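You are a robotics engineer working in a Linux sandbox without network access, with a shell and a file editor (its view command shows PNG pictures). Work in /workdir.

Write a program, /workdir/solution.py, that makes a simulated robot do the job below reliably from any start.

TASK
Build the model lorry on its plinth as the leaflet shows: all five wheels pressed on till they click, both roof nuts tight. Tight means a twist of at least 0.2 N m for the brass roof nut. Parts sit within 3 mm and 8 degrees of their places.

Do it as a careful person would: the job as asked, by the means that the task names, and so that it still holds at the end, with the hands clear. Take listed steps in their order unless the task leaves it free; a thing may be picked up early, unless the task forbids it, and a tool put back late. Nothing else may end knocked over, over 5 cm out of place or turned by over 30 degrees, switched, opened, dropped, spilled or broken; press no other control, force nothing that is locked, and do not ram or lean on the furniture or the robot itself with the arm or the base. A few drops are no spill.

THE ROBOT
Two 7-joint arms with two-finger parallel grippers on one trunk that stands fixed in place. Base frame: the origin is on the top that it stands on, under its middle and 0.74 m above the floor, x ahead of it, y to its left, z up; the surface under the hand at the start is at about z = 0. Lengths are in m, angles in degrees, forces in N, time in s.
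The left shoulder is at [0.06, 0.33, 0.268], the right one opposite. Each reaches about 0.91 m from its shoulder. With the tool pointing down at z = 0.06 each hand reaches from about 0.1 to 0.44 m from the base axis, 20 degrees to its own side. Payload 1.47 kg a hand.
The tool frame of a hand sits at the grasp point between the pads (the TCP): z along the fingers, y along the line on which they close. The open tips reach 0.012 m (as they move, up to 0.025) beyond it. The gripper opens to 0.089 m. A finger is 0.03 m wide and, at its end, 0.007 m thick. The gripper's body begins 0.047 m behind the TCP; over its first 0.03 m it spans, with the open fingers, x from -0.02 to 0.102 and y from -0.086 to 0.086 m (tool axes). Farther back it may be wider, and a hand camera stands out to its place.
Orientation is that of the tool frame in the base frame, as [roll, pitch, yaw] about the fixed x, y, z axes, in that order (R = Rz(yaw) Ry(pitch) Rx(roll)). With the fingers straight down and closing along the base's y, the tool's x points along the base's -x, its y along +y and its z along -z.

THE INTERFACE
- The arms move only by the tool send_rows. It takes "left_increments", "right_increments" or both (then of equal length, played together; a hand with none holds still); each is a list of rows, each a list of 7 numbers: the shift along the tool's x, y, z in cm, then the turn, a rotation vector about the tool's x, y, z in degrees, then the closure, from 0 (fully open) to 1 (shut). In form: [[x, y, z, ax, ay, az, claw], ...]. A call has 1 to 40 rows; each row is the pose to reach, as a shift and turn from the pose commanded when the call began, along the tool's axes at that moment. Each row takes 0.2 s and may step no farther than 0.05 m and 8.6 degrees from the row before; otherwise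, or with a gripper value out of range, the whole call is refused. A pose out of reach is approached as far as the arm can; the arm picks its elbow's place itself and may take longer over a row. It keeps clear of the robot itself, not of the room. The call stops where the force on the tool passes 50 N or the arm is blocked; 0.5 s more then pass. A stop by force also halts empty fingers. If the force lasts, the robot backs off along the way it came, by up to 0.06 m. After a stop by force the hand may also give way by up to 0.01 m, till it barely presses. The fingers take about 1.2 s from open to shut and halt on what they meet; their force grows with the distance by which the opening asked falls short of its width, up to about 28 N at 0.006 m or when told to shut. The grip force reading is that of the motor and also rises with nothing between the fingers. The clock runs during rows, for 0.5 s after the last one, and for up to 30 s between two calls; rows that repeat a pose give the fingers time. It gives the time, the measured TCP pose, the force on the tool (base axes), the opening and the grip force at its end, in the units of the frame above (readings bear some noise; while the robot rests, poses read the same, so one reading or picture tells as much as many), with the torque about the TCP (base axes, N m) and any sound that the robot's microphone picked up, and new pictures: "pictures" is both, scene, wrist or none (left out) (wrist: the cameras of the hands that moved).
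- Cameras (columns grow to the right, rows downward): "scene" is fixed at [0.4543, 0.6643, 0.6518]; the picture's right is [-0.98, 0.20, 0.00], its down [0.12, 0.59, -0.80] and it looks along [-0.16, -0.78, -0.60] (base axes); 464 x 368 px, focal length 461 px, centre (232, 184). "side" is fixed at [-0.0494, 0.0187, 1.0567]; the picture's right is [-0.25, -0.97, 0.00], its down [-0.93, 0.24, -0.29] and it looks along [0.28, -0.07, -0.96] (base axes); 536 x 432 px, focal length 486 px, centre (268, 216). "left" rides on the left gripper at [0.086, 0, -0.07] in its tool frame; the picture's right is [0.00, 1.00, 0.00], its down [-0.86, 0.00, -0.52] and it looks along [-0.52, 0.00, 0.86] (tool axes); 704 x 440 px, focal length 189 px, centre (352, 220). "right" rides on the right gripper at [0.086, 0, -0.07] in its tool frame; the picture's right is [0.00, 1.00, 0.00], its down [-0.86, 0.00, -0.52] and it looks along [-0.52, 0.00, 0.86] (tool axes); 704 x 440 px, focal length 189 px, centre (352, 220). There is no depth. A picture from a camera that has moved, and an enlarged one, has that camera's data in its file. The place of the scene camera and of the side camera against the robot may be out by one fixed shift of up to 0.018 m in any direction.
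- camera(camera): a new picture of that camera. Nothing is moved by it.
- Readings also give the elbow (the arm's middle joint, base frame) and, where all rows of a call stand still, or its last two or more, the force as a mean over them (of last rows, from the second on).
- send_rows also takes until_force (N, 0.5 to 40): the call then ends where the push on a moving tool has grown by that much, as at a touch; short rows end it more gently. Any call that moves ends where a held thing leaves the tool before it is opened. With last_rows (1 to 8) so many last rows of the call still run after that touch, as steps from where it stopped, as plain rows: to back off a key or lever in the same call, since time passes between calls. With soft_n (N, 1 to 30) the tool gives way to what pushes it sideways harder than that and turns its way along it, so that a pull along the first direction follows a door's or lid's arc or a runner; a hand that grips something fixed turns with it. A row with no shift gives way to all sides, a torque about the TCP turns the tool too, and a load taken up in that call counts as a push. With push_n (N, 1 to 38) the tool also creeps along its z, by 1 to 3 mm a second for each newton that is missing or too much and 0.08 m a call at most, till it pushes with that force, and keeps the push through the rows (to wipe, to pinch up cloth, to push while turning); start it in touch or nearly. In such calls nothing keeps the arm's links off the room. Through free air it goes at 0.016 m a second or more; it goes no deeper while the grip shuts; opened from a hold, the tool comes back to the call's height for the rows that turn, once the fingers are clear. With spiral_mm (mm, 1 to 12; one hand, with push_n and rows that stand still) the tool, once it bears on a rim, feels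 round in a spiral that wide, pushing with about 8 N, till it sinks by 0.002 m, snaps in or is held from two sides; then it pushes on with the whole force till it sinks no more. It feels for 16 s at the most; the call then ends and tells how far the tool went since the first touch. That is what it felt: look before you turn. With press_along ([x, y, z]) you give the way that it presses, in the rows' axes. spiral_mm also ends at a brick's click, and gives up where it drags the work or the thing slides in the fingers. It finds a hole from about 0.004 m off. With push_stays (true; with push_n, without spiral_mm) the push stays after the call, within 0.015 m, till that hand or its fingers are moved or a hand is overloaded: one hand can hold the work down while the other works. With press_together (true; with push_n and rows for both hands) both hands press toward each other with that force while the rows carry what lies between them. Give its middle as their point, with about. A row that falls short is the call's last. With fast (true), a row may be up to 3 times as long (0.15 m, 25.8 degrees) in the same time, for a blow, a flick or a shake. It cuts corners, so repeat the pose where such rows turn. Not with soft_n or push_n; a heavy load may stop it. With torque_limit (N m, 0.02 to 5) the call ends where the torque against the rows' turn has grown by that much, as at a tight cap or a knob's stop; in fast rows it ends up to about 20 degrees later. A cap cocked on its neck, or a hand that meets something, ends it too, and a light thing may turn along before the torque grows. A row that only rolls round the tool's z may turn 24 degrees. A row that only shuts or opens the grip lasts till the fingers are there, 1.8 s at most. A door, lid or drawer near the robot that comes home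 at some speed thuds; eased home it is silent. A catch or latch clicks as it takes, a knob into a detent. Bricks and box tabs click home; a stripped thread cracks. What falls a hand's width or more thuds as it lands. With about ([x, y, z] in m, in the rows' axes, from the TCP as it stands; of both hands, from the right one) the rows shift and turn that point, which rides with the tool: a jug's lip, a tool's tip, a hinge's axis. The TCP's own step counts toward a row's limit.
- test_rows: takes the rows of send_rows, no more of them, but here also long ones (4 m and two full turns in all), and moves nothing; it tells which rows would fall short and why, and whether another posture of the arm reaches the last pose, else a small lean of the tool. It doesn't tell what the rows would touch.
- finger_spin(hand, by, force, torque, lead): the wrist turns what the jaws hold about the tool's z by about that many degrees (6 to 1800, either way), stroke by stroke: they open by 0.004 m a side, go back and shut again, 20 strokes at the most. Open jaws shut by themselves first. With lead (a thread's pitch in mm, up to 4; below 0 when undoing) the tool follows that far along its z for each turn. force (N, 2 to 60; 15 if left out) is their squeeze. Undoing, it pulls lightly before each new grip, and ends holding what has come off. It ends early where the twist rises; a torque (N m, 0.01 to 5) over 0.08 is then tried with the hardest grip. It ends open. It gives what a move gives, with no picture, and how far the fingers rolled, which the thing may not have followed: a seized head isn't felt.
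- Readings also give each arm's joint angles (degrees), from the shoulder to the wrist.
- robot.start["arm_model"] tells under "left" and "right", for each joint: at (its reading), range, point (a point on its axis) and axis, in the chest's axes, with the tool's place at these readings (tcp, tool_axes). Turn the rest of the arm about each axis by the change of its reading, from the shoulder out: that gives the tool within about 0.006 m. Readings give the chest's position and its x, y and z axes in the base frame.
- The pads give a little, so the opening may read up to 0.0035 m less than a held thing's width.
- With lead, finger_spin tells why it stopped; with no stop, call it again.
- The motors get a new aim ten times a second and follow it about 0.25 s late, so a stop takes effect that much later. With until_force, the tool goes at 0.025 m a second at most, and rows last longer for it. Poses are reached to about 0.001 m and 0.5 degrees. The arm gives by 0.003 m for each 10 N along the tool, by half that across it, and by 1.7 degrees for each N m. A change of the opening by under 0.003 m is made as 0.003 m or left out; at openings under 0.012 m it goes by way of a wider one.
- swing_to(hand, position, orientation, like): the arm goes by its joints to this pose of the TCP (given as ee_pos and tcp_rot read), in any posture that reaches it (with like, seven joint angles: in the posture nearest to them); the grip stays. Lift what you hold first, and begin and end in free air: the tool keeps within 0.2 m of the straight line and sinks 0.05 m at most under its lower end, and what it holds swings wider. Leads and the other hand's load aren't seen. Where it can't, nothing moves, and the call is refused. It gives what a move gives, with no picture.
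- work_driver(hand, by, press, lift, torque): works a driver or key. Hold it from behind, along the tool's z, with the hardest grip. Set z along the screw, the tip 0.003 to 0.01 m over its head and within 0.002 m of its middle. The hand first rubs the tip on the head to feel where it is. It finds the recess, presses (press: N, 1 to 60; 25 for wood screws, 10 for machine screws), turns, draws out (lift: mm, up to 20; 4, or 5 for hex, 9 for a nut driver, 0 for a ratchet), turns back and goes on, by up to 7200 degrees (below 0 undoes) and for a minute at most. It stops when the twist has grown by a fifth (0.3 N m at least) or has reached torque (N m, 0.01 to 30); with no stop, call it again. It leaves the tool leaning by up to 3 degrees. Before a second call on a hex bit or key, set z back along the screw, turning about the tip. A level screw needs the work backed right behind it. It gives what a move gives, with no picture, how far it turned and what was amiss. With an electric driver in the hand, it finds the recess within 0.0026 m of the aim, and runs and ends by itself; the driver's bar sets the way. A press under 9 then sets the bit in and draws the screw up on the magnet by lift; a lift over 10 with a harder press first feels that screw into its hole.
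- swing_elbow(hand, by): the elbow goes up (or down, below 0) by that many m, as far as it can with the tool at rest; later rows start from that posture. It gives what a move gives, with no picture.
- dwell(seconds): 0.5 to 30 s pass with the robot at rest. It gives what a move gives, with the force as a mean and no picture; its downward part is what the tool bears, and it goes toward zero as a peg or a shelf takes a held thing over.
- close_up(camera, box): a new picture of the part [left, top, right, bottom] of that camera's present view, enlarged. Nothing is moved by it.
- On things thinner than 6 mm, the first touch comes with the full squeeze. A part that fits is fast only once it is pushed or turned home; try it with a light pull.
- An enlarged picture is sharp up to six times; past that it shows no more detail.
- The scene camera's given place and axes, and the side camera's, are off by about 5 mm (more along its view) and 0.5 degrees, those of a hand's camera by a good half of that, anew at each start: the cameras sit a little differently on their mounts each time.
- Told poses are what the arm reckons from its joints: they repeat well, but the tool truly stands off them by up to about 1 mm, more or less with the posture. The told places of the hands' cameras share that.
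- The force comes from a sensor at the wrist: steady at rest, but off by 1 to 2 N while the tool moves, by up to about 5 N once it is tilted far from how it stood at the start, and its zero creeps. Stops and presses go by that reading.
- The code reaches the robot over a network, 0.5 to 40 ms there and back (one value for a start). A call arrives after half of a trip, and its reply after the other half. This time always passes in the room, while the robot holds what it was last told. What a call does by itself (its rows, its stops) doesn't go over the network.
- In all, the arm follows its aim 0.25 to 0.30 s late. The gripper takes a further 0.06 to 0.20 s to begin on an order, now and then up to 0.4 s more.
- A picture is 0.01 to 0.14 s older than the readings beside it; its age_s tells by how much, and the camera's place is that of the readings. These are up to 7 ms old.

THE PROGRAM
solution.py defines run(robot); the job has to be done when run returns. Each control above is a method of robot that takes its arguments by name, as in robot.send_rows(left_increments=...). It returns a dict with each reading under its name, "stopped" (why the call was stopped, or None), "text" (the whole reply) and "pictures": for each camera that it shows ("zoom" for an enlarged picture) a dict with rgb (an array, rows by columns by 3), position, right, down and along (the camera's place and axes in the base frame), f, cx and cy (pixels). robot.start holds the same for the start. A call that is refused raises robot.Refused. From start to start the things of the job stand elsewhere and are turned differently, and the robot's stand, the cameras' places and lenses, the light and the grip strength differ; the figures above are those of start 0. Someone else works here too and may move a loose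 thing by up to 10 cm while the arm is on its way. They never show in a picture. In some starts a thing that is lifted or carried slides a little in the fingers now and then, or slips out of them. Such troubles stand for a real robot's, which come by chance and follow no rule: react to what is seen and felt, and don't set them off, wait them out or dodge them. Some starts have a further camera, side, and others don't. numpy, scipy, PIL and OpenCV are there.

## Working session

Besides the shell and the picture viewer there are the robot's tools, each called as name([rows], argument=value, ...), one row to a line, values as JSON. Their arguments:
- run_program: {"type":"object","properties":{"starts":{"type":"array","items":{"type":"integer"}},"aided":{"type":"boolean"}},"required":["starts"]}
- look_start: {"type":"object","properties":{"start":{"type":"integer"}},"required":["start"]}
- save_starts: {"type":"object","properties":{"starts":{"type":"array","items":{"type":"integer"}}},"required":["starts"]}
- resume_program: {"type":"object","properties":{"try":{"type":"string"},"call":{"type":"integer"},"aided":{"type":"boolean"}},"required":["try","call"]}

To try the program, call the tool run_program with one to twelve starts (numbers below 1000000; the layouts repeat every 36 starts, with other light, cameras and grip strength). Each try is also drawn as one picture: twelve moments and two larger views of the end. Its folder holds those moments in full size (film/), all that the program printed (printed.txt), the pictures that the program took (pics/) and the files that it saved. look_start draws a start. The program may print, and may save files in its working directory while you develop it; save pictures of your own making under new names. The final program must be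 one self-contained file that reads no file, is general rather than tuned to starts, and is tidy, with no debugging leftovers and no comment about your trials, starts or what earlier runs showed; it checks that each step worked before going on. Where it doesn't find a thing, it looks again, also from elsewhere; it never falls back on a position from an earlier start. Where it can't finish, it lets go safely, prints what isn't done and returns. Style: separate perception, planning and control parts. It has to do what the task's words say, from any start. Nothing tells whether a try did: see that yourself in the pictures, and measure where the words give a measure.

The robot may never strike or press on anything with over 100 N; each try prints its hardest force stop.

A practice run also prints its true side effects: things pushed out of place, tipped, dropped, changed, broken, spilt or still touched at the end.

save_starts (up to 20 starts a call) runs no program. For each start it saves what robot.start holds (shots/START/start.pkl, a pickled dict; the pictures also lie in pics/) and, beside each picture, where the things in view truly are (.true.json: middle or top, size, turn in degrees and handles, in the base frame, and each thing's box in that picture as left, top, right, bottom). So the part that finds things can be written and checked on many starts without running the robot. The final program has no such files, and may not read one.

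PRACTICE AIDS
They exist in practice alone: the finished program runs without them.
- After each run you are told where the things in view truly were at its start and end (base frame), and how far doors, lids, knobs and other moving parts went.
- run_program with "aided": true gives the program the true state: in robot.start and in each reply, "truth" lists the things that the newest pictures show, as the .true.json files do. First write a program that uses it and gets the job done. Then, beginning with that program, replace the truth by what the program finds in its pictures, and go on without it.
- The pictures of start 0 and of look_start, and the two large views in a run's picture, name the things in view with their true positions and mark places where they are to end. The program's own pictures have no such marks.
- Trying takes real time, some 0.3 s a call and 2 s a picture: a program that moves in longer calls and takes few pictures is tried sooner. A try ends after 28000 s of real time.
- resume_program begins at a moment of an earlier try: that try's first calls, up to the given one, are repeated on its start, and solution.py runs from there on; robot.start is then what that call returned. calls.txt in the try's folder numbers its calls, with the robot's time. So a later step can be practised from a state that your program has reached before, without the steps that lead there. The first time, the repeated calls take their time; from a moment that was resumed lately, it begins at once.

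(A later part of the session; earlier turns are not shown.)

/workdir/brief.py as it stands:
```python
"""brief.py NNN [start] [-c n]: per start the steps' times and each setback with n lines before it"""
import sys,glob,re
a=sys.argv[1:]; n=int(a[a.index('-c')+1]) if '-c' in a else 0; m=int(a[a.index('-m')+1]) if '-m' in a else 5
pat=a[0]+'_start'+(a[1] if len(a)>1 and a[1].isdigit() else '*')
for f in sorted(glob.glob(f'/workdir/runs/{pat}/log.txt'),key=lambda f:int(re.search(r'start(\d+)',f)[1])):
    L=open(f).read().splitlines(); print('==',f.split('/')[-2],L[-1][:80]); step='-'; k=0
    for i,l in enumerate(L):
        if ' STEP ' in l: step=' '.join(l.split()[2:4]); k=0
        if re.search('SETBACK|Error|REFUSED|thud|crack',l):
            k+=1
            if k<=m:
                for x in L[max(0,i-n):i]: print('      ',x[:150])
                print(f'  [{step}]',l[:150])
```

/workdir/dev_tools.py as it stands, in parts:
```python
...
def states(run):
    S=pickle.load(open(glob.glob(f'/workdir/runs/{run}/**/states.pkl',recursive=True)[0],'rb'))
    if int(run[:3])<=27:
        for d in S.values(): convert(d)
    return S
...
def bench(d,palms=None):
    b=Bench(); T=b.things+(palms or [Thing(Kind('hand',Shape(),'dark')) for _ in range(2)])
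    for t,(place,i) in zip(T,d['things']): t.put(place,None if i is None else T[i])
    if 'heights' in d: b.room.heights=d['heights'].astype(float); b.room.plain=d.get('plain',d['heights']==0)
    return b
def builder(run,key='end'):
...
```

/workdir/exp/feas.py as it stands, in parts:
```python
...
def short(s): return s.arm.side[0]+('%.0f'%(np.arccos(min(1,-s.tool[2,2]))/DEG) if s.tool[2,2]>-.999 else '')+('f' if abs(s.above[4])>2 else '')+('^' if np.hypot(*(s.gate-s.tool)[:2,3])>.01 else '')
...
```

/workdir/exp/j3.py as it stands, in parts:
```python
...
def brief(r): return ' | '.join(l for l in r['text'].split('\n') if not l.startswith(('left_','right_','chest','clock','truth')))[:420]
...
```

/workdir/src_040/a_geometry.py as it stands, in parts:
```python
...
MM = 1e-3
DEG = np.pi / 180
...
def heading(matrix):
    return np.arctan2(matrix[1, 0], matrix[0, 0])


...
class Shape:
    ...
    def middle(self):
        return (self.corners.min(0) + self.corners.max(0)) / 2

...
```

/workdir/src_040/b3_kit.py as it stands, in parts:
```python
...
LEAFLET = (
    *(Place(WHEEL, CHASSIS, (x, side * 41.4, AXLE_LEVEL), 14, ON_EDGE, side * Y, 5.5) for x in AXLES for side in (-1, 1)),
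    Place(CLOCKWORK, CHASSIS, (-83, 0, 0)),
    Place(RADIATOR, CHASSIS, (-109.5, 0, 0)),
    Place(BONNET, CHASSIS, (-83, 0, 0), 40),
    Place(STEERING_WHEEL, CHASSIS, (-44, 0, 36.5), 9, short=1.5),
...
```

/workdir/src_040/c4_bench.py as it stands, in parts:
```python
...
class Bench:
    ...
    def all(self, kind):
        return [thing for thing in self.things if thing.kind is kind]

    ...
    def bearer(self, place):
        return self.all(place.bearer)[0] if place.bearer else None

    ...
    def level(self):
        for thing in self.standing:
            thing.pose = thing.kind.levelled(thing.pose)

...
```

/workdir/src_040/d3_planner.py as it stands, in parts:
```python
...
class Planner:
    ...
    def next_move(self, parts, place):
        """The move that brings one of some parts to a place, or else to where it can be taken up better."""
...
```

```bash
cd /workdir; for s in 306 307 308 309 310 311 314 315 316 317; do python brief.py 040 $s -c 40 | cut -c1-170; done; cat exp/rum.py
```

```text
== 040_start306 673 END real 2028 cpu 120 fitted 16
       158     measure chassis s 0.66 m 0.000 c 0.83 [-0.9 -0.4  0.5  0.2 -0.1  0.1] 
       158     measure wheel s 0.61 m 0.000 c 0.41 [ 0.1 -0.1 -0.4  0.   0.4 -0.1] 
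       158   released out 5.3 aside 0.6 turn 0.5
       158   put left lean 21 [-66   5   0 117  25  51   9] cost 0.18 ret 0.00 sweep 0
       167     measure chassis s 0.72 m 0.001 c 0.76 [ 0.   0.9 -0.7 -0.1 -0.1  0.2] 
       171    ! send_rows None snap
       172   squeezed 54.3 1 [2.6 1.5 2.5]
       175     measure chassis s 0.80 m 0.000 c 0.77 [ 0.1 -0.1  0.1  0.1  0.2  0. ] 
       175     measure wheel s 0.70 m 0.000 c 0.56 [-0.1 -0.2  0.6  0.  -0.1 -0.1] 
       175   released out 0.1 aside 0.7 turn 0.1
       175 STEP 3 wheel clock 231.4 real 547
       175   plan wheel [324. 150.  26.] to chassis w 43.3 tip [ 0. -8. -8.] total 0.27 left lean 0 [-35 -30   0 148   0  62 -33] cost 0.01 ret 0.00 sweep 0
       182     measure wheel rack s 0.56 m 0.000 c 0.94 [ 0.6  0.  -0.4 -0.6 -0.3  1. ] 
       182     measure wheel s 0.63 m 0.000 c 0.36 [-0.1  0.1 -0.   0.   0.3 -0.4] 
       185     grip 43.5 (43.3) 23.6
       186   put left lean 0 [-52  21   0  93   0  66 128] cost 0.06 ret 0.00 sweep 0
       192     measure wheel s 0.69 m 0.000 c 0.40 [ 0.4  0.  -0.2  0.   0.1 -0.1] 
       192     measure chassis s 0.86 m 0.000 c 0.78 [ 0.1  0.2 -0.7  0.1 -0.   0.1] 
       195     measure wheel s 0.68 m 0.000 c 0.40 [-0.1 -0.   0.  -0.   0.1 -0.1] 
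       195     measure chassis s 0.84 m 0.000 c 0.81 [ 0.  -0.2  0.3  0.2  0.2 -0. ] 
       198     measure wheel s 0.59 m 0.000 c 0.41 [-0.2  0.   0.1 -0.   0.3  0.2] 
       198     measure chassis s 0.85 m 0.000 c 0.82 [-0.1 -0.   0.  -0.  -0.1  0. ] 
       198     out 8.9 aside 0.2 turn 0.5 F [ 0.5  0.1 -0.4] 
       200     measure wheel s 0.56 m 0.000 c 0.44 [ 0.2 -0.  -0.2  0.  -0.1 -0.1] 
       200     measure chassis s 0.81 m 0.000 c 0.65 [ 0.1  0.1 -0.1  0.  -0.  -0. ] 
       200     out 5.9 aside 0.6 turn 0.0 F [ 0.3  0.  -0.5] 
       203     measure chassis s 0.65 m 0.000 c 0.79 [ 0.2  0.1 -0.2  0.1  0.5  0. ] 
       203     measure wheel s 0.62 m 0.000 c 0.47 [-0.1 -0.1  0.  -0.  -0.3 -0.1] 
       203   released out 5.8 aside 0.5 turn 0.3
       203   put left lean 21 [-47  31   0  77 -15  87  46] cost 0.23 ret 0.00 sweep 0
       210     measure chassis s 0.76 m 0.000 c 0.77 [-0.1 -0.2 -0.5  0.2  0.2 -0.1] 
       214    ! send_rows None snap
       215   squeezed 54.3 1 [-0.4  0.   0.3]
       218     measure chassis s 0.80 m 0.000 c 0.80 [-0.4  0.  -0.3 -0.1  0.   0.1] 
       218     measure wheel s 0.71 m 0.000 c 0.51 [ 0.  -0.2  0.5 -0.   0.2  0.1] 
       218   released out 0.0 aside 0.6 turn 0.3
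       218 STEP 4 clockwork unit clock 280.8 real 634
       218   plan clockwork unit [189. 185.  18.] to chassis w 33.8 tip [0. 0. 8.] total 1.05 right lean 0 [112  16 -40 104  11  64 160] cost 0.81 ret 0.00 s
       228     measure clockwork unit s 0.67 m 0.000 c 0.64 [-0.3 -0.2 -0.   0.1  0.2  0.6] 
       231     grip 0.0 (33.8) 18.0
  [4 clockwork] 232 SETBACK the fingers missed the clockwork unit
       311     out -0.4 aside 0.7 turn 0.3 F [-0.2 -0.7  1. ] touch
       314     measure chassis s 0.71 m 0.001 c 0.66 [-0.1 -0.1 -0.1 -0.   0.1 -0.1] 
       314     measure bonnet s 0.76 m 0.000 c 0.50 [ 0.1  0.5  0.1  0.6 -0.1  0.1] 
       314   released out 0.1 aside 1.1 turn 0.8
       314 STEP 7 steering wheel clock 412.5 real 860
       314   plan steering wheel [ 456. -141.    4.] to chassis w 26.0 tip [ 0.  0. -2.] total 0.98 right lean 0 [  25   -5    0  125    0   59 -140] cost 0.
       321     measure steering wheel s 0.45 m 0.072 c 0.69 [-0.9 -2.  -0.  -0.3 -0.3  0. ] 
       324     grip 25.7 (26.0) 23.9
       325   put right lean 0 [  47   -4    0  125    0   59 -133] cost 0.00 ret 0.00 sweep 0
       331     measure steering wheel s 0.47 m 0.000 c 0.86 [ 0.3  0.   0.6 -0.  -0.2  0. ] 
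       331     measure chassis s 0.64 m 0.000 c 0.62 [-0.1 -0.7  0.4 -0.1  0.2  0. ] 
       334     measure steering wheel s 0.47 m 0.000 c 0.88 [ 0.2  0.  -0.2 -0.   0.3 -0. ] 
       334     measure chassis s 0.63 m 0.000 c 0.66 [ 0.   0.5 -0.2  0.1 -0.1  0.1] 
       334     out 15.7 aside 0.9 turn 0.4 F [-0.5 -0.1  0.7] 
       336     out 1.6 aside 0.5 turn 0.3 F [-0.2 -0.8  1.3] touch
       339     measure chassis s 0.56 m 0.000 c 0.53 [-0.4 -0.1  0.3 -0.1  0.2 -0. ] 
       339     measure steering wheel s 0.61 m 0.000 c 0.87 [ 0.4 -0.3 -1.1 -0.1  2.4 -0. ] 
       339   released out 0.4 aside 0.5 turn 2.7
       339   put right lean 0 [  47   -4    0  125    0   59 -133] cost 0.00 ret 0.00 sweep 0
       346     measure chassis s 0.60 m 0.000 c 0.54 [-0.8 -0.6 -0.2 -0.1  0.4  0. ] 
       349   pressed 0 6.3
       350    ! send_rows stopped in row 13 (right hand): the force on the tool changed by as much as was asked; the commanded pose now  snap
       350   pressed 1 7.5
       351 STEP 8 seat clock 463.0 real 960
       351   plan seat [241. 289.  20.] to chassis w 38.0 tip [ 8.  0. 11.] total 0.80 right lean 0 [ 69  42   0  61   0  78 148] cost 0.63 ret 0.06 sweep 0
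       358     measure seat s 0.49 m 0.000 c 0.75 [ 0.6 -1.6  0.3 -0.7 -0.2  0.4] 
       361     grip 38.1 (38.0) 23.7
       362   put right lean 0 [ 43 -10   0 131   0  59 -47] cost 0.07 ret 0.00 sweep 0
       370     measure seat s 0.52 m 0.000 c 0.84 [-0.1 -0.1 -0.4  0.5  0.1  0.1] 
       370     measure chassis s 0.69 m 0.000 c 0.72 [ 1.8  2.   0.3  0.4  0.  -0.1] 
       373     measure seat s 0.53 m 0.000 c 0.87 [ 0.2 -0.  -0.1  0.  -0.1 -0.1] 
       373     measure chassis s 0.62 m 0.003 c 0.55 [-0.2 -1.  -0.1 -0.3  0.1  0.1] 
       373     out 16.7 aside 1.1 turn 0.3 F [-0.7 -0.8  0.3] 
       375     out 0.9 aside 0.4 turn 0.2 F [-0.4 -0.5  1.2] touch
       378     measure chassis s 0.68 m 0.002 c 0.59 [-0.2  0.2 -0.3  0.   0.  -0. ] 
       378     measure seat s 0.62 m 0.000 c 0.74 [-0.2  0.9  1.2 -0.3  0.   0.3] 
       378   released out 1.2 aside 1.1 turn 0.2
       378 STEP 9 load bed clock 499.9 real 1033
       378   plan load bed [ 383. -455.   25.] to chassis w 56.9 tip [-32.   0.   4.] total 1.31 right lean 0 [ -25  -19    0  139    0   60 -132] cost 0.88 
       385     measure load bed s 0.80 m 0.000 c 0.95 [-0.4 -0.1 -0.2 -0.3 -0.1  0. ] 
  [9 load] 387 SETBACK the right hand did not arrive: stopped in row 1 (right hand): the force on the tool changed by as much as was asked; the commanded pose no
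== 040_start307 677 END real 2077 cpu 159 fitted 16
== 040_start308 724 END real 2352 cpu 132 fitted 16
== 040_start309 715 END real 2139 cpu 142 fitted 16
       157     out 5.6 aside 0.2 turn 0.1 F [ 0.1 -0.1 -0.5] 
       160     measure chassis s 0.56 m 0.000 c 0.78 [-0.   0.   0.1  0.4 -0.1  0.4] 
       160     measure wheel s 0.57 m 0.000 c 0.40 [-0.4  0.  -0.6  0.  -0.  -0.3] 
       160   released out 6.0 aside 0.8 turn 0.2
       160   put left lean 21 [-66   5   0 117  25  52   8] cost 0.17 ret 0.00 sweep 0
       169     measure chassis s 0.69 m 0.000 c 0.79 [ 0.7 -0.6  0.   0.1 -0.  -0.5] 
       173    ! send_rows None snap
       174   squeezed 54.8 1 [0.5 0.5 1. ]
       177     measure chassis s 0.78 m 0.000 c 0.77 [-0.1 -0.1  0.1 -0.1  0.1  0.1] 
       177     measure wheel s 0.67 m 0.000 c 0.56 [-0.1 -0.2  0.5  0.  -0.1 -0.1] 
       177   released out 0.1 aside 0.5 turn 0.2
       177 STEP 3 wheel clock 229.1 real 534
       177   plan wheel [260. 265.  25.] to chassis w 43.3 tip [ 0. -8.  8.] total 0.60 right lean 0 [71 33  0 75  0 73 81] cost 0.01 ret 0.00 sweep 0
       187     measure wheel rack s 0.57 m 0.000 c 0.96 [ 0.2  0.1 -0.5 -0.  -0.4  0.2] 
       187     measure wheel s 0.60 m 0.000 c 0.33 [-0.2  0.  -0.2  0.   0.3 -0.3] 
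       190     grip 43.6 (43.3) 26.7
       191   put right lean 0 [ 31 -10   0 130   0  59  30] cost 0.23 ret 0.00 sweep 0
       199     measure wheel s 0.73 m 0.000 c 0.35 [-0.7 -0.  -0.5  0.  -0.2 -0.1] 
       199     measure chassis s 0.74 m 0.000 c 0.73 [ 0.4  0.1 -0.2 -0.1 -0.3  0. ] 
       202     measure wheel s 0.71 m 0.000 c 0.32 [ 0.3 -0.   0.3 -0.   0.   0. ] 
       202     measure chassis s 0.65 m 0.001 c 0.74 [ 0.6  0.2  0.3  0.3  0.1 -0.4] 
       205     measure wheel s 0.69 m 0.000 c 0.38 [0.  0.  0.1 0.  0.  0. ] 
       205     measure chassis s 0.68 m 0.000 c 0.81 [-1.5 -0.  -0.7 -0.4  0.3  0.6] 
       205     out 10.0 aside 0.4 turn 0.7 F [ 0.3  0.  -0.2] 
       207     measure wheel s 0.70 m 0.000 c 0.37 [-0. -0. -0. -0.  0. -0.] 
       207     measure chassis s 0.67 m 0.000 c 0.80 [-0.2  0.1  0.  -0.  -0.1  0. ] 
       207     out 5.9 aside 0.2 turn 0.2 F [ 0.2 -0.2 -0.1] 
       210     measure chassis s 0.55 m 0.000 c 0.78 [ 0.4  0.2  0.2  0.1 -0.1 -0.2] 
       210     measure wheel s 0.58 m 0.000 c 0.37 [-0.4  0.2 -0.7 -0.   8.4 -0.9] 
       210   released out 5.4 aside 0.9 turn 8.3
       210   put right lean 21 [ 27   2   0 116   9  81 113] cost 0.03 ret 0.00 sweep 0
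       217     measure chassis s 0.72 m 0.000 c 0.77 [-0.4 -0.6 -0.5 -0.2  0.1  0.1] 
       221    ! send_rows None snap
       222   squeezed 54.4 1 [-2.  -0.7  4.9]
       225     measure chassis s 0.78 m 0.000 c 0.79 [-0.4 -0.1 -0.1  0.1 -0.1 -0.1] 
       225     measure wheel s 0.68 m 0.000 c 0.45 [ 0.  -0.2  0.5 -0.   0.3  0.2] 
       225   released out 0.0 aside 0.6 turn 0.3
       225 STEP 4 clockwork unit clock 287.4 real 628
       225   plan clockwork unit [102.   3.  18.] to chassis w 33.8 tip [0. 0. 8.] total 0.98 right lean 0 [ 83 -25   0 144   0  61  38] cost 0.91 ret 0.00 s
       232     measure clockwork unit s 0.08 m 0.676 c 0.26 [ 0.2  0.5 -0.   0.1 -0.   2.2] 
  [4 clockwork] 232 SETBACK the clockwork unit is not where it was
== 040_start310 996 END real 2878 cpu 199 fitted 16
       122   put right lean 21 [  53    5    0  113   -8   82 -109] cost 0.03 ret 0.00 sweep 0
       129     measure chassis s 0.56 m 0.000 c 0.72 [-1.4 -0.4  0.6 -0.4  0.5 -0. ] 
       133    ! send_rows None snap
       134   squeezed 54.4 1 [-0.9 -1.3  2.8]
       137     measure chassis s 0.74 m 0.000 c 0.68 [ 0.8 -0.4 -0.5  0.5 -0.3  0.2] 
       137     measure wheel s 0.73 m 0.000 c 0.54 [-0.1  0.1  0.5 -0.1  0.  -0.2] 
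       137   released out 0.1 aside 0.5 turn 0.2
       137 STEP 1 wheel clock 161.4 real 440
       137   plan wheel [281. 311.  26.] to chassis w 43.3 tip [ 0. -8.  8.] total 1.22 right lean 0 [70 48  0 49  0 83 79] cost 0.11 ret 0.00 sweep 0
       144     measure wheel rack s 0.61 m 0.000 c 0.91 [-0.1 -0.3  0.4 -0.   0.2  0.2] 
       144     measure wheel s 0.61 m 0.000 c 0.35 [ 0.3 -0.   0.2 -0.  -0.3 -0. ] 
       147     grip 43.6 (43.3) 27.6
       148   put right lean 0 [ 33 -20   0 140   0  60 138] cost 0.83 ret 0.06 sweep 0
       156     measure wheel s 0.71 m 0.000 c 0.34 [ 0.1  0.6  0.1  0.1 -0.   0.2] 
       156     measure chassis s 0.77 m 0.000 c 0.77 [-0.1  0.  -0.  -0.2  0.1 -0. ] 
       159     measure wheel s 0.61 m 0.000 c 0.38 [-0.  -0.1  0.2 -0.   0.  -0.1] 
       159     measure chassis s 0.73 m 0.000 c 0.76 [ 0.2 -0.1 -0.2  0.1  0.   0. ] 
       162     measure wheel s 0.62 m 0.000 c 0.38 [-0.  -0.1  0.1  0.1 -0.  -0. ] 
       162     measure chassis s 0.72 m 0.000 c 0.76 [-0.   0.1  0.  -0.   0.1  0.1] 
       162     out 8.8 aside 0.4 turn 0.3 F [-0.1 -0.1 -0.2] 
       164     measure wheel s 0.63 m 0.000 c 0.37 [ 0.1  0.2 -0.2 -0.2  0.1 -0. ] 
       164     measure chassis s 0.75 m 0.000 c 0.79 [ 0.   0.   0.1  0.  -0.1 -0.1] 
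       164     out 5.6 aside 0.5 turn 0.3 F [ 0.  -0.2 -0.3] 
       167     measure chassis s 0.62 m 0.000 c 0.79 [ 0.4  0.2  0.  -0.3 -0.   0.1] 
       167     measure wheel s 0.70 m 0.000 c 0.39 [ 0.5  0.4 -0.2  0.6 -0.2 -0.1] 
       167   released out 5.1 aside 0.6 turn 0.5
       167   put left lean 21 [-66  18   0  95  13  83 126] cost 0.18 ret 0.00 sweep 0
       177     measure chassis s 0.74 m 0.000 c 0.66 [ 0.7 -0.5 -0.5 -0.3 -0.3 -0.3] 
       181    ! send_rows None snap
       182   squeezed 54.7 1 [0.9 2.2 1.3]
       185     measure chassis s 0.77 m 0.000 c 0.67 [-0.6 -0.   0.9  0.2  0.1 -0. ] 
       185     measure wheel s 0.71 m 0.000 c 0.54 [-0.3 -0.   0.7  0.2 -0.   0.2] 
       185   released out 0.1 aside 0.7 turn 0.3
       185 STEP 2 wheel clock 227.7 real 565
       185   plan wheel [224. 243.  26.] to chassis w 43.3 tip [ 0. -8.  8.] total 0.84 right lean 0 [73 26  0 86  0 69 82] cost 0.42 ret 0.00 sweep 0
       195     measure wheel rack s 0.60 m 0.000 c 0.98 [ 0.5  0.4  0.5  0.2 -0.1 -0.1] 
       195     measure wheel s 0.62 m 0.000 c 0.33 [-0.  -0.1  0.1  0.   0.1  0.2] 
       198     grip 43.6 (43.3) 28.1
       199   put right lean 0 [ 70 -15   0 136   0  59  -4] cost 0.03 ret 0.00 sweep 0
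       200    ! send_rows stopped in row 6 (right hand): the held thing left the tool; the commanded pose is now the measured one None
  [2 wheel] 200 SETBACK the wheel slipped from the right hand
       137 STEP 1 wheel clock 161.4 real 440
       137   plan wheel [281. 311.  26.] to chassis w 43.3 tip [ 0. -8.  8.] total 1.22 right lean 0 [70 48  0 49  0 83 79] cost 0.11 ret 0.00 sweep 0
       144     measure wheel rack s 0.61 m 0.000 c 0.91 [-0.1 -0.3  0.4 -0.   0.2  0.2] 
       144     measure wheel s 0.61 m 0.000 c 0.35 [ 0.3 -0.   0.2 -0.  -0.3 -0. ] 
       147     grip 43.6 (43.3) 27.6
       148   put right lean 0 [ 33 -20   0 140   0  60 138] cost 0.83 ret 0.06 sweep 0
       156     measure wheel s 0.71 m 0.000 c 0.34 [ 0.1  0.6  0.1  0.1 -0.   0.2] 
       156     measure chassis s 0.77 m 0.000 c 0.77 [-0.1  0.  -0.  -0.2  0.1 -0. ] 
       159     measure wheel s 0.61 m 0.000 c 0.38 [-0.  -0.1  0.2 -0.   0.  -0.1] 
       159     measure chassis s 0.73 m 0.000 c 0.76 [ 0.2 -0.1 -0.2  0.1  0.   0. ] 
       162     measure wheel s 0.62 m 0.000 c 0.38 [-0.  -0.1  0.1  0.1 -0.  -0. ] 
       162     measure chassis s 0.72 m 0.000 c 0.76 [-0.   0.1  0.  -0.   0.1  0.1] 
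       162     out 8.8 aside 0.4 turn 0.3 F [-0.1 -0.1 -0.2] 
       164     measure wheel s 0.63 m 0.000 c 0.37 [ 0.1  0.2 -0.2 -0.2  0.1 -0. ] 
       164     measure chassis s 0.75 m 0.000 c 0.79 [ 0.   0.   0.1  0.  -0.1 -0.1] 
       164     out 5.6 aside 0.5 turn 0.3 F [ 0.  -0.2 -0.3] 
       167     measure chassis s 0.62 m 0.000 c 0.79 [ 0.4  0.2  0.  -0.3 -0.   0.1] 
       167     measure wheel s 0.70 m 0.000 c 0.39 [ 0.5  0.4 -0.2  0.6 -0.2 -0.1] 
       167   released out 5.1 aside 0.6 turn 0.5
       167   put left lean 21 [-66  18   0  95  13  83 126] cost 0.18 ret 0.00 sweep 0
       177     measure chassis s 0.74 m 0.000 c 0.66 [ 0.7 -0.5 -0.5 -0.3 -0.3 -0.3] 
       181    ! send_rows None snap
       182   squeezed 54.7 1 [0.9 2.2 1.3]
       185     measure chassis s 0.77 m 0.000 c 0.67 [-0.6 -0.   0.9  0.2  0.1 -0. ] 
       185     measure wheel s 0.71 m 0.000 c 0.54 [-0.3 -0.   0.7  0.2 -0.   0.2] 
       185   released out 0.1 aside 0.7 turn 0.3
       185 STEP 2 wheel clock 227.7 real 565
< truncated lines 197-1229 >
...t [  2. 122.  20.] to chassis w 6.9 tip [ 9.  0. 20.] total 1.40 right lean 0 [ 56  -1  40 121   1  60 -33] cost 0.76 ret 0.00 sweep 0
       573     measure seat s 0.61 m 0.000 c 0.75 [-0.3 -0.3 -0.2 -0.4  0.2 -0.2] 
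       576     grip 6.9 (6.9) 28.3
       577   put right lean 0 [ 53  -9   0 130   0  59  53] cost 0.03 ret 0.00 sweep 0
       579    REFUSED swing_to [ 53.  -6.  31. 109.   3.  76. -13.] it found no way there; nothing moved
       579    REFUSED swing_to [ 53.  -5.  36. 106.   3.  78. -24.] it found no way there; nothing moved
       580    REFUSED swing_to [ 53.  -6.  31. 110.   3.  75. -13.] it found no way there; nothing moved
       580    REFUSED swing_to [ 53.  -5.  36. 106.   3.  78. -24.] it found no way there; nothing moved
  [8 seat] 581    REFUSED swing_to [ 53.  -6.  31. 110.   3.  75. -13.] it found no way there; nothing moved
== 040_start315 727 END real 2173 cpu 197 fitted 16
       500     out 8.2 aside 0.3 turn 0.1 F [ 0.1 -0.6 -0.5] touch
       502     measure sideboard s 0.58 m 0.000 c 0.95 [ 0.1 -0.5 -0.1  0.4  0.   0.8] 
       502     measure chassis s 0.61 m 0.000 c 0.81 [ 0.2 -0.2  0.3  0.   0.3  0.2] 
       502     measure load bed s 0.64 m 0.000 c 0.92 [ 0.1 -0.4 -0.  -0.4 -0.2  0.5] 
       502     out 12.0 aside 0.8 turn 0.6 F [ 0.  -0.7 -0.5] 
       504     out 8.1 aside 0.4 turn 0.4 F [-0.6 -0.6 -0.7] touch
       506     measure sideboard s 0.62 m 0.000 c 0.95 [-0.1 -0.   0.  -0.1 -0.1  0. ] 
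       506     measure chassis s 0.58 m 0.000 c 0.80 [ 0.   0.2  0.1 -0.3 -0.1 -0.1] 
       506     measure load bed s 0.63 m 0.000 c 0.92 [ 0.2 -0.2 -0.1 -0.2 -0.1  0.7] 
       506     out 12.0 aside 0.3 turn 0.4 F [-0.1 -0.5 -0.4] 
       508     out 8.8 aside 1.0 turn 0.3 F [-0.5 -0.1  0.1] touch
       510     measure sideboard s 0.63 m 0.000 c 0.95 [ 0.1  0.5  0.2 -0.3  0.  -0.7] 
       510     measure chassis s 0.62 m 0.000 c 0.79 [-0.2 -0.2 -0.3  0.2 -0.  -0. ] 
       510     measure load bed s 0.62 m 0.000 c 0.92 [ 0.2 -0.2 -0.1 -0.3 -0.1  0.8] 
       510     out 12.9 aside 0.5 turn 1.1 F [ 0.1 -0.6 -0.4] 
       512     out 0.3 aside 0.6 turn 0.4 F [-0.3 -0.5  0.2] touch
       515     measure chassis s 0.56 m 0.000 c 0.77 [ 0.   0.2 -0.1  0.5 -0.   0.1] 
       515     measure sideboard s 0.68 m 0.000 c 0.93 [ 0.3 -0.5  0.1 -0.7 -0.6  0.4] 
       515   released out 0.1 aside 0.3 turn 1.1
       515 STEP 12 sideboard clock 665.7 real 1399
       515   plan sideboard [ 324. -686.   24.] to load bed w 1.5 tip [0. 0. 4.] total 0.10 right lean 0 [-53  -4   0 124   0  59  49] cost 0.03 ret 0.00 swe
       522     measure board rack s 0.80 m 0.000 c 0.88 [ 0.1  0.3 -0.2 -0.1 -0.1 -0. ] 
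       522     measure sideboard s 0.81 m 0.000 c 0.96 [ 0.   0.3 -0.1  0.4  0.  -0. ] 
       525     grip 1.6 (1.5) 24.2
       526   put right lean 0 [-33 -20   0 140   0  60 -28] cost 0.03 ret 0.00 sweep 0
       532     measure sideboard s 0.72 m 0.000 c 0.95 [ 0.3 -0.4 -0.2  0.4  0.   0.3] 
       532     measure chassis s 0.64 m 0.000 c 0.73 [ 0.   0.5 -0.2  0.2  0.3 -0.1] 
       532     measure load bed s 0.66 m 0.000 c 0.71 [ 0.1  0.  -0.   0.   0.1  0.9] 
       535     measure sideboard s 0.65 m 0.000 c 0.95 [ 0.1  0.2 -0.1  0.2 -0.1 -0.2] 
       535     measure chassis s 0.64 m 0.000 c 0.78 [-0.2 -0.4 -0.1 -0.  -0.  -0.1] 
       535     measure load bed s 0.65 m 0.000 c 0.83 [ 0.2  0.1 -0.   0.1 -0.   0.9] 
       535     out 17.0 aside 0.7 turn 0.3 F [-0.1 -0.6 -0.2] 
       537     out 0.9 aside 0.2 turn 0.3 F [-0.5 -0.4  0.9] touch
       540     measure chassis s 0.65 m 0.000 c 0.72 [-0.   0.3  0.3  0.1  0.1 -0.1] 
       540     measure sideboard s 0.73 m 0.000 c 0.96 [-0.3 -0.2 -0.1 -0.7  0.4 -0.2] 
       540   released out -0.1 aside 0.4 turn 0.5
       540 STEP 13 roof clock 697.8 real 1451
       540   plan roof [ 447. -416.    5.] to chassis w 56.0 tip [0. 0. 3.] total 0.44 right lean 0 [-13 -13   0 133   0  59 -92] cost 0.28 ret 0.00 sweep 0
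       547     measure roof s 0.78 m 0.000 c 0.66 [-0.8 -3.9 -0.1  0.   0.2 -0.1] 
       550     grip 0.0 (56.0) 22.3
  [13 roof] 551 SETBACK the fingers missed the roof
== 040_start316 652 END real 2016 cpu 142 fitted 16
== 040_start317 708 END real 2120 cpu 152 fitted 16
       165     out 5.7 aside 0.1 turn 0.2 F [ 0.2 -1.4 -1.1] 
       168     measure chassis s 0.60 m 0.000 c 0.86 [ 0.   0.3 -0.4 -0.1 -0.2 -0.1] 
       168     measure wheel s 0.61 m 0.000 c 0.40 [-0.1  0.1 -0.8  9.   3.4  0.7] 
       168   released out 5.6 aside 0.7 turn 9.4
       168   put right lean 21 [ 45 -11   0 135  25  50   9] cost 0.04 ret 0.00 sweep 0
       175     measure chassis s 0.73 m 0.000 c 0.80 [-0.2 -0.2 -0.1 -0.  -0.   0.1] 
       179    ! send_rows None snap
       180   squeezed 54.5 1 [-0.5  2.3  2.3]
       183     measure chassis s 0.75 m 0.000 c 0.83 [ 0.3  0.7 -0.1  0.  -0.1 -0. ] 
       183     measure wheel s 0.62 m 0.000 c 0.36 [ 0.3  0.   0.4  0.1  0.  -0.2] 
       183   released out 0.1 aside 0.5 turn 0.2
       183 STEP 3 wheel clock 224.3 real 535
       183   plan wheel [302. 163.  25.] to chassis w 43.3 tip [ 0. -8.  8.] total 0.26 right lean 0 [63 17  0 99  0 65 63] cost 0.02 ret 0.00 sweep 0
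       190     measure wheel rack s 0.51 m 0.000 c 0.97 [ 0.1 -0.4 -0.4 -0.7 -0.4  0.8] 
       190     measure wheel s 0.58 m 0.000 c 0.34 [-0.5  0.2 -0.5  0.   0.  -0.6] 
       193     grip 43.5 (43.3) 26.8
       194   put right lean 0 [ 62   5   0 114   0  61 -49] cost 0.04 ret 0.00 sweep 0
       199     measure wheel s 0.71 m 0.000 c 0.37 [ 0.1 -0.2 -0.6  0.2  0.1 -0.1] 
       199     measure chassis s 0.68 m 0.000 c 0.77 [-0.1 -0.4 -0.  -0.1  0.   0. ] 
       202     measure wheel s 0.67 m 0.000 c 0.37 [-0.1  0.3  0.4 -0.2 -0.1  0. ] 
       202     measure chassis s 0.71 m 0.000 c 0.77 [ 0.2 -0.  -0.   0.1  0.  -0. ] 
       205     measure wheel s 0.68 m 0.000 c 0.35 [-0.   0.1  0.1  0.   0.   0. ] 
       205     measure chassis s 0.73 m 0.000 c 0.79 [-0.1  0.1  0.2 -0.1 -0.   0. ] 
       205     out 8.5 aside 0.1 turn 0.2 F [ 0.5 -0.4 -0.3] 
       207     measure wheel s 0.67 m 0.000 c 0.38 [ 0.  -0.1 -0.1 -0.1 -0.  -0.1] 
       207     measure chassis s 0.74 m 0.002 c 0.79 [ 0.1 -0.3 -0.2  0.  -0.1  0.1] 
       207     out 5.2 aside 0.3 turn 0.1 F [ 0.3 -0.3 -1. ] 
       210     measure chassis s 0.55 m 0.000 c 0.78 [-0.2  0.3  0.1 -0.1  0.1 -0.2] 
       210     measure wheel s 0.61 m 0.000 c 0.40 [ 0.1  0.5 -0.5 -9.1 -3.4 -0.7] 
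       210   released out 5.7 aside 0.5 turn 9.7
       210   put right lean 21 [  67   14    0  101  -15   80 -129] cost 0.03 ret 0.00 sweep 0
       217     measure chassis s 0.73 m 0.000 c 0.76 [ 0.1 -0.3  0.  -0.1  0.1 -0. ] 
       221    ! send_rows None snap
       222   squeezed 54.5 1 [-0.3 -2.6  3.8]
       225     measure chassis s 0.75 m 0.000 c 0.73 [ 0.1 -0.   0.2 -0.   0.  -0.1] 
       225     measure wheel s 0.62 m 0.000 c 0.40 [-0.1 -0.  -0.  -0.1 -0.  -0. ] 
       225   released out 0.0 aside 0.1 turn 0.1
       225 STEP 4 clockwork unit clock 272.3 real 617
       225   plan clockwork unit [190. 216.  18.] to chassis w 33.8 tip [0. 0. 8.] total 0.92 right lean 0 [ 71  13   0 103   0  63 -22] cost 0.84 ret 0.06 s
       232     measure clockwork unit s 0.19 m 0.166 c 0.70 [ 0.2 -0.4 -0.  -0.1 -0.   0.3] 
  [4 clockwork] 232 SETBACK the clockwork unit is not where it was
       232 SETBACK the clockwork unit is not where it was
       238   identify 0.67 clockwork unit [169. 310.   0.] [0. 0. 1.] |
       238   plan clockwork unit [169. 310.  18.] to TABLE [450. -50.   0.] w 33.8 tip [ 0. -5. 12.] total 5.33 left lean 30 [ 45 -43 -40 147 -20  99  15] co
       244   reconsider clockwork unit 0.6385943138247374 0.6864675296983003
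       244     measure clockwork unit s 0.69 m 0.000 c 0.49 [ 0.1  0.5 -0.2 -0.  -0.2  0.1] 
       247     grip 34.0 (33.8) 28.2
       248   put left lean 30 [-51   4   0 123  37  40 102] cost 1.13 ret 0.00 sweep 0
       257     measure clockwork unit s 0.75 m 0.000 c 0.66 [ 0.9  0.  -0.5 -0.1  0.3 -0.1] 
       262   reconsider clockwork unit 0.6236349129214326 0.6868263837700659
       262     measure clockwork unit s 0.69 m 0.008 c 0.53 [-0.   0.4 -0.1  0.1 -0.1  0. ] 
       262   released out -0.1 aside 0.3 turn 0.1
       262   plan clockwork unit [450. -50.  18.] to chassis w 33.8 tip [0. 0. 8.] total 0.19 left lean 0 [-44  15   0 101   0  64  46] cost 0.11 ret 0.00 sw
       269   reconsider clockwork unit 0.6734144750247139 0.7104184199656534
       269     measure clockwork unit s 0.71 m 0.000 c 0.43 [-0.3 -0.1 -0.1  0.1 -0.1  0.1] 
       272     grip 34.0 (33.8) 28.0
       273   put left lean 0 [-72 -22   0 142   0  60  88] cost 0.03 ret 0.00 sweep 0
       280     measure clockwork unit s 0.68 m 0.000 c 0.56 [-0.1 -0.1 -0.5 -0.1  0.   0.1] 
       280     measure chassis s 0.69 m 0.000 c 0.74 [ 0.8  0.4  0.3  0.1 -0.4 -0.1] 
       283     measure clockwork unit s 0.71 m 0.000 c 0.76 [ 0.2  0.1 -0.1  0.2 -0.2 -0. ] 
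       283     measure chassis s 0.68 m 0.000 c 0.72 [-0.5 -0.2 -0.2  0.1  0.3 -0. ] 
       283     out 16.8 aside 1.2 turn 0.5 F [ 0.3  0.  -0.8] 
       285     out -0.4 aside 0.8 turn 0.2 F [0.4 0.5 0.4] touch
       288     measure chassis s 0.67 m 0.000 c 0.78 [-0.  -0.1 -0.1  0.1 -0.1  0. ] 
       288     measure clockwork unit s 0.70 m 0.000 c 0.95 [ 0.3  0.1 -0.8 -0.1  0.3  0.1] 
       288   released out -0.8 aside 1.0 turn 0.3
       288 STEP 5 radiator clock 354.7 real 762
       288   plan radiator [503. 113.  21.] to chassis w 44.0 tip [10.  0. 18.] total 1.48 left lean 30 [-39  -2   0 127  38  52 -96] cost 0.72 ret 0.00 swee
       295     measure radiator s 0.81 m 0.000 c 0.91 [ 0.3 -0.1  0.1 -0.5  0.6  0. ] 
       298     grip 44.0 (44.0) 27.8
       299   put left lean 30 [-55 -17   0 140 -31  68 119] cost 0.45 ret 0.00 sweep 0
       308     measure radiator s 0.81 m 0.000 c 0.92 [-0.6 -0.2  0.4 -0.  -0.   0.2] 
       308     measure chassis s 0.68 m 0.000 c 0.68 [0.6 0.4 0.2 0.3 0.  0.1] 
       311     measure radiator s 0.56 m 0.000 c 0.94 [-0.1  0.   0.4 -0.1 -0.1 -0.1] 
       311     measure chassis s 0.73 m 0.000 c 0.73 [-0.6 -0.2 -0.  -0.  -0.   0.1] 
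       311     out 17.3 aside 0.6 turn 0.4 F [ 0.3  0.2 -1.2] 
       313     out 1.5 aside 0.5 turn 0.3 F [0.5 0.4 0.3] touch
       316     measure chassis s 0.67 m 0.000 c 0.65 [ 0.2  0.1 -0.3  0.2  0.3 -0.1] 
       316     measure radiator s 0.74 m 0.000 c 0.92 [ 0.3 -0.3  0.7 -0.3 -0.5  0.1] 
       316   released out 0.7 aside 0.3 turn 0.5
       316 STEP 6 bonnet clock 391.4 real 836
  [6 bonnet] 316 SETBACK no bonnet can be brought to its place
       238   identify 0.67 clockwork unit [169. 310.   0.] [0. 0. 1.] |
       238   plan clockwork unit [169. 310.  18.] to TABLE [450. -50.   0.] w 33.8 tip [ 0. -5. 12.] total 5.33 left lean 30 [ 45 -43 -40 147 -20  99  15] co
       244   reconsider clockwork unit 0.6385943138247374 0.6864675296983003
       244     measure clockwork unit s 0.69 m 0.000 c 0.49 [ 0.1  0.5 -0.2 -0.  -0.2  0.1] 
       247     grip 34.0 (33.8) 28.2
       248   put left lean 30 [-51   4   0 123  37  40 102] cost 1.13 ret 0.00 sweep 0
       257     measure clockwork unit s 0.75 m 0.000 c 0.66 [ 0.9  0.  -0.5 -0.1  0.3 -0.1] 
       262   reconsider clockwork unit 0.6236349129214326 0.6868263837700659
       262     measure clockwork unit s 0.69 m 0.008 c 0.53 [-0.   0.4 -0.1  0.1 -0.1  0. ] 
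       262   released out -0.1 aside 0.3 turn 0.1
       262   plan clockwork unit [450. -50.  18.] to chassis w 33.8 tip [0. 0. 8.] total 0.19 left lean 0 [-44  15   0 101   0  64  46] cost 0.11 ret 0.00 sw
       269   reconsider clockwork unit 0.6734144750247139 0.7104184199656534
       269     measure clockwork unit s 0.71 m 0.000 c 0.43 [-0.3 -0.1 -0.1  0.1 -0.1  0.1] 
       272     grip 34.0 (33.8) 28.0
       273   put left lean 0 [-72 -22   0 142   0  60  88] cost 0.03 ret 0.00 sweep 0
       280     measure clockwork unit s 0.68 m 0.000 c 0.56 [-0.1 -0.1 -0.5 -0.1  0.   0.1] 
       280     measure chassis s 0.69 m 0.000 c 0.74 [ 0.8  0.4  0.3  0.1 -0.4 -0.1] 
       283     measure clockwork unit s 0.71 m 0.000 c 0.76 [ 0.2  0.1 -0.1  0.2 -0.2 -0. ] 
       283     measure chassis s 0.68 m 0.000 c 0.72 [-0.5 -0.2 -0.2  0.1  0.3 -0. ] 
       283     out 16.8 aside 1.2 turn 0.5 F [ 0.3  0.  -0.8] 
       285     out -0.4 aside 0.8 turn 0.2 F [0.4 0.5 0.4] touch
       288     measure chassis s 0.67 m 0.000 c 0.78 [-0.  -0.1 -0.1  0.1 -0.1  0. ] 
       288     measure clockwork unit s 0.70 m 0.000 c 0.95 [ 0.3  0.1 -0.8 -0.1  0.3  0.1] 
       288   released out -0.8 aside 1.0 turn 0.3
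       288 STEP 5 radiator clock 354.7 real 762
       288   plan radiator [503. 113.  21.] to chassis w 44.0 tip [10.  0. 18.] total 1.48 left lean 30 [-39  -2   0 127  38  52 -96] cost 0.72 ret 0.00 swee
       295     measure radiator s 0.81 m 0.000 c 0.91 [ 0.3 -0.1  0.1 -0.5  0.6  0. ] 
       298     grip 44.0 (44.0) 27.8
       299   put left lean 30 [-55 -17   0 140 -31  68 119] cost 0.45 ret 0.00 sweep 0
       308     measure radiator s 0.81 m 0.000 c 0.92 [-0.6 -0.2  0.4 -0.  -0.   0.2] 
       308     measure chassis s 0.68 m 0.000 c 0.68 [0.6 0.4 0.2 0.3 0.  0.1] 
       311     measure radiator s 0.56 m 0.000 c 0.94 [-0.1  0.   0.4 -0.1 -0.1 -0.1] 
       311     measure chassis s 0.73 m 0.000 c 0.73 [-0.6 -0.2 -0.  -0.  -0.   0.1] 
       311     out 17.3 aside 0.6 turn 0.4 F [ 0.3  0.2 -1.2] 
       313     out 1.5 aside 0.5 turn 0.3 F [0.5 0.4 0.3] touch
       316     measure chassis s 0.67 m 0.000 c 0.65 [ 0.2  0.1 -0.3  0.2  0.3 -0.1] 
       316     measure radiator s 0.74 m 0.000 c 0.92 [ 0.3 -0.3  0.7 -0.3 -0.5  0.1] 
       316   released out 0.7 aside 0.3 turn 0.5
       316 STEP 6 bonnet clock 391.4 real 836
       316 SETBACK no bonnet can be brought to its place
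  [6 bonnet] 316 SETBACK no bonnet can be brought to its place
"""rum.py run kind first last [x y z]: replay the rummaging on the close views of a run"""
from lab import *
import solution as S, dev_tools as D
run,name,a,b=sys.argv[1],sys.argv[2],int(sys.argv[3]),int(sys.argv[4]); ims=[]
def tr(tag,*x):
    if tag=='identify':
        for t,f in x[0].items(): print('    %.2f'%f.support,(carry(f.pose,t.kind.shape.middle)/MM).round(),f.pose[2,:3].round(2),end='')
S.trace=tr
for v in views(run,lambda d:a<=d['call']<=b):
    B=D.bench(v.d['state'],[Thing(Kind('hand',Shape(),'dark')) for _ in range(2)])
    parts=[t for t in B.lost if t.kind.name.startswith(name)]
    if not parts: continue
    p=parts[0]; p.last_seen=np.eye(4); B.room.heights[:]=0; t0=time.time(); print(v.d['call'],'f%.0f'%v.focal,end=' ')
    if v.focal<200: print('signs',[ (v.on_level(v.project(f.mean(0)),.01)[:2]/MM).round().tolist() for f in B.signs(v,p.kind)],end='')
    else:
        B.rummage(v,p)
        if p.mounting is not None: ims.append(overlay(bgr(v),v,p.kind.shape,p.pose))
    print(' %.1fs'%(time.time()-t0))
if ims: tile(ims[:6],2)
```

```bash
cd /workdir; export OMP_NUM_THREADS=1
for s in 310 311 317; do grep -A3 "can be brought" runs/040_start$s/log.txt | grep -v measure | cut -c1-190; done; timeout 100 python -m exp.vroom 040_start310 040_start311 040_start317;  python - <<'E'
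import dev_tools as D
for s in (310,311,317): print(list(D.states(f'040_start{s}')))
E
```

```text
487 SETBACK no radiator can be brought to its place
487 SETBACK no radiator can be brought to its place
487 SETBACK no radiator can be brought to its place
487   plan radiator [504. 375.  21.] to chassis w 44.0 tip [10.  0. 18.] total 3.06 left lean 30 [ 11  25   0  86  -7  98 166] cost 2.16 ret 0.00 sweep 0
499     grip 43.9 (44.0) 26.5
527 SETBACK no roof can be brought to its place
527 SETBACK no roof can be brought to its place
527   plan roof [ 473. -416.    5.] to chassis w 56.0 tip [12.  0.  6.] total 2.79 right lean 15 [ 29   3 -40 115  -1  77 168] cost 1.75 ret 0.00 sweep 0
537     grip 55.9 (56.0) 27.4
316 SETBACK no bonnet can be brought to its place
316 SETBACK no bonnet can be brought to its place
316   plan bonnet [591. 237.  16.] to chassis w 40.0 tip [ 0.  0. 11.] total 1.22 left lean 0 [ -10   14    0  102    0   64 -117] cost 1.17 ret 0.00 sweep 0
327     grip 40.0 (40.0) 28.0
[93, 137, 185, 200, 219, 306, 321, 372, 459, 487, 519, 546, 552, 554, 556, 559, 569, 677, 703, 730, 755, 781, 809, 836, 915, 'end']
[47, 91, 136, 182, 228, 255, 282, 314, 352, 401, 429, 455, 470, 500, 527, 551, 626, 'end']
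[46, 94, 140, 183, 225, 232, 288, 316, 345, 386, 415, 444, 474, 501, 528, 553, 630, 'end']
```

View /workdir/v/m.png

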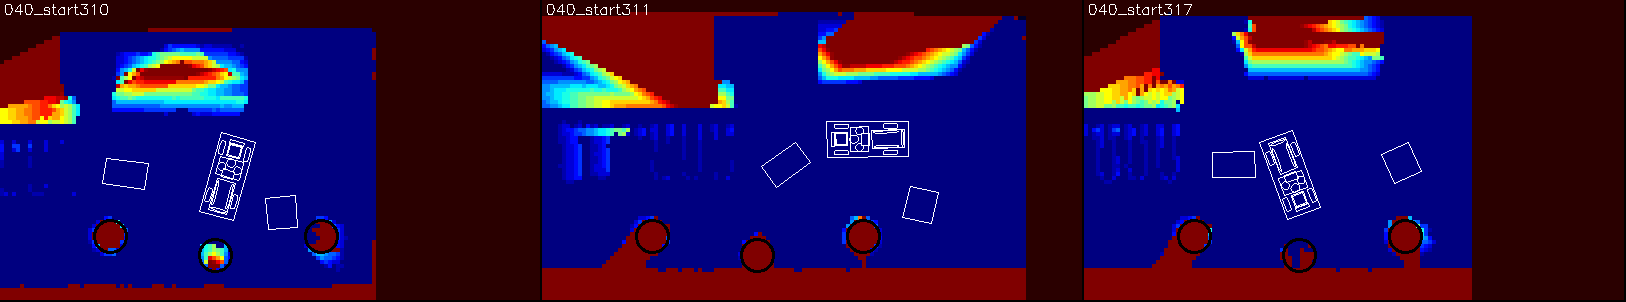

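```bash
cd /workdir; export OMP_NUM_THREADS=1; cat > exp/w2.py <<'E'
from lab import *
import dev_tools as D
from exp.why import *
for run,key,k in (('040_start310',487,5),('040_start311',527,13),('040_start317',316,6)):
    b=D.builder(run,key); b.bench.level()
    step=LEAFLET[k]; part=b.bench.all(step.kind)[0]
    print(run,part.kind.name,part.middle.round(3),heading(part.pose)/DEG)
    for s in (0,5,10,15,20):
        b.reach.slack=s*MM; m=b.planner.next_move([part],step)
        print('  slack',s,m and (short(m.stand),round(m.cost,2),m.place.bearer and m.place.bearer.name))
E
timeout 550 python -m exp.w2
```

```text
040_start310 radiator [0.504 0.375 0.021] 25.080289916585482
  slack 0 None
  slack 5 None
  slack 10 None
  slack 15 ('l30', np.float64(3.06), 'chassis')
  slack 20 ('l30', np.float64(3.06), 'chassis')
040_start311 roof [ 0.473 -0.416  0.005] 1.2210370962241879
  slack 0 None
  slack 5 None
  slack 10 None
  slack 15 ('r15', np.float64(2.91), 'chassis')
  slack 20 ('r15', np.float64(2.56), 'chassis')
040_start317 bonnet [0.591 0.237 0.016] -72.75579510831088
  slack 0 None
  slack 5 None
  slack 10 ('l', np.float64(1.22), 'chassis')
  slack 15 ('l', np.float64(1.22), 'chassis')
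  slack 20 ('l', np.float64(1.22), 'chassis')
```

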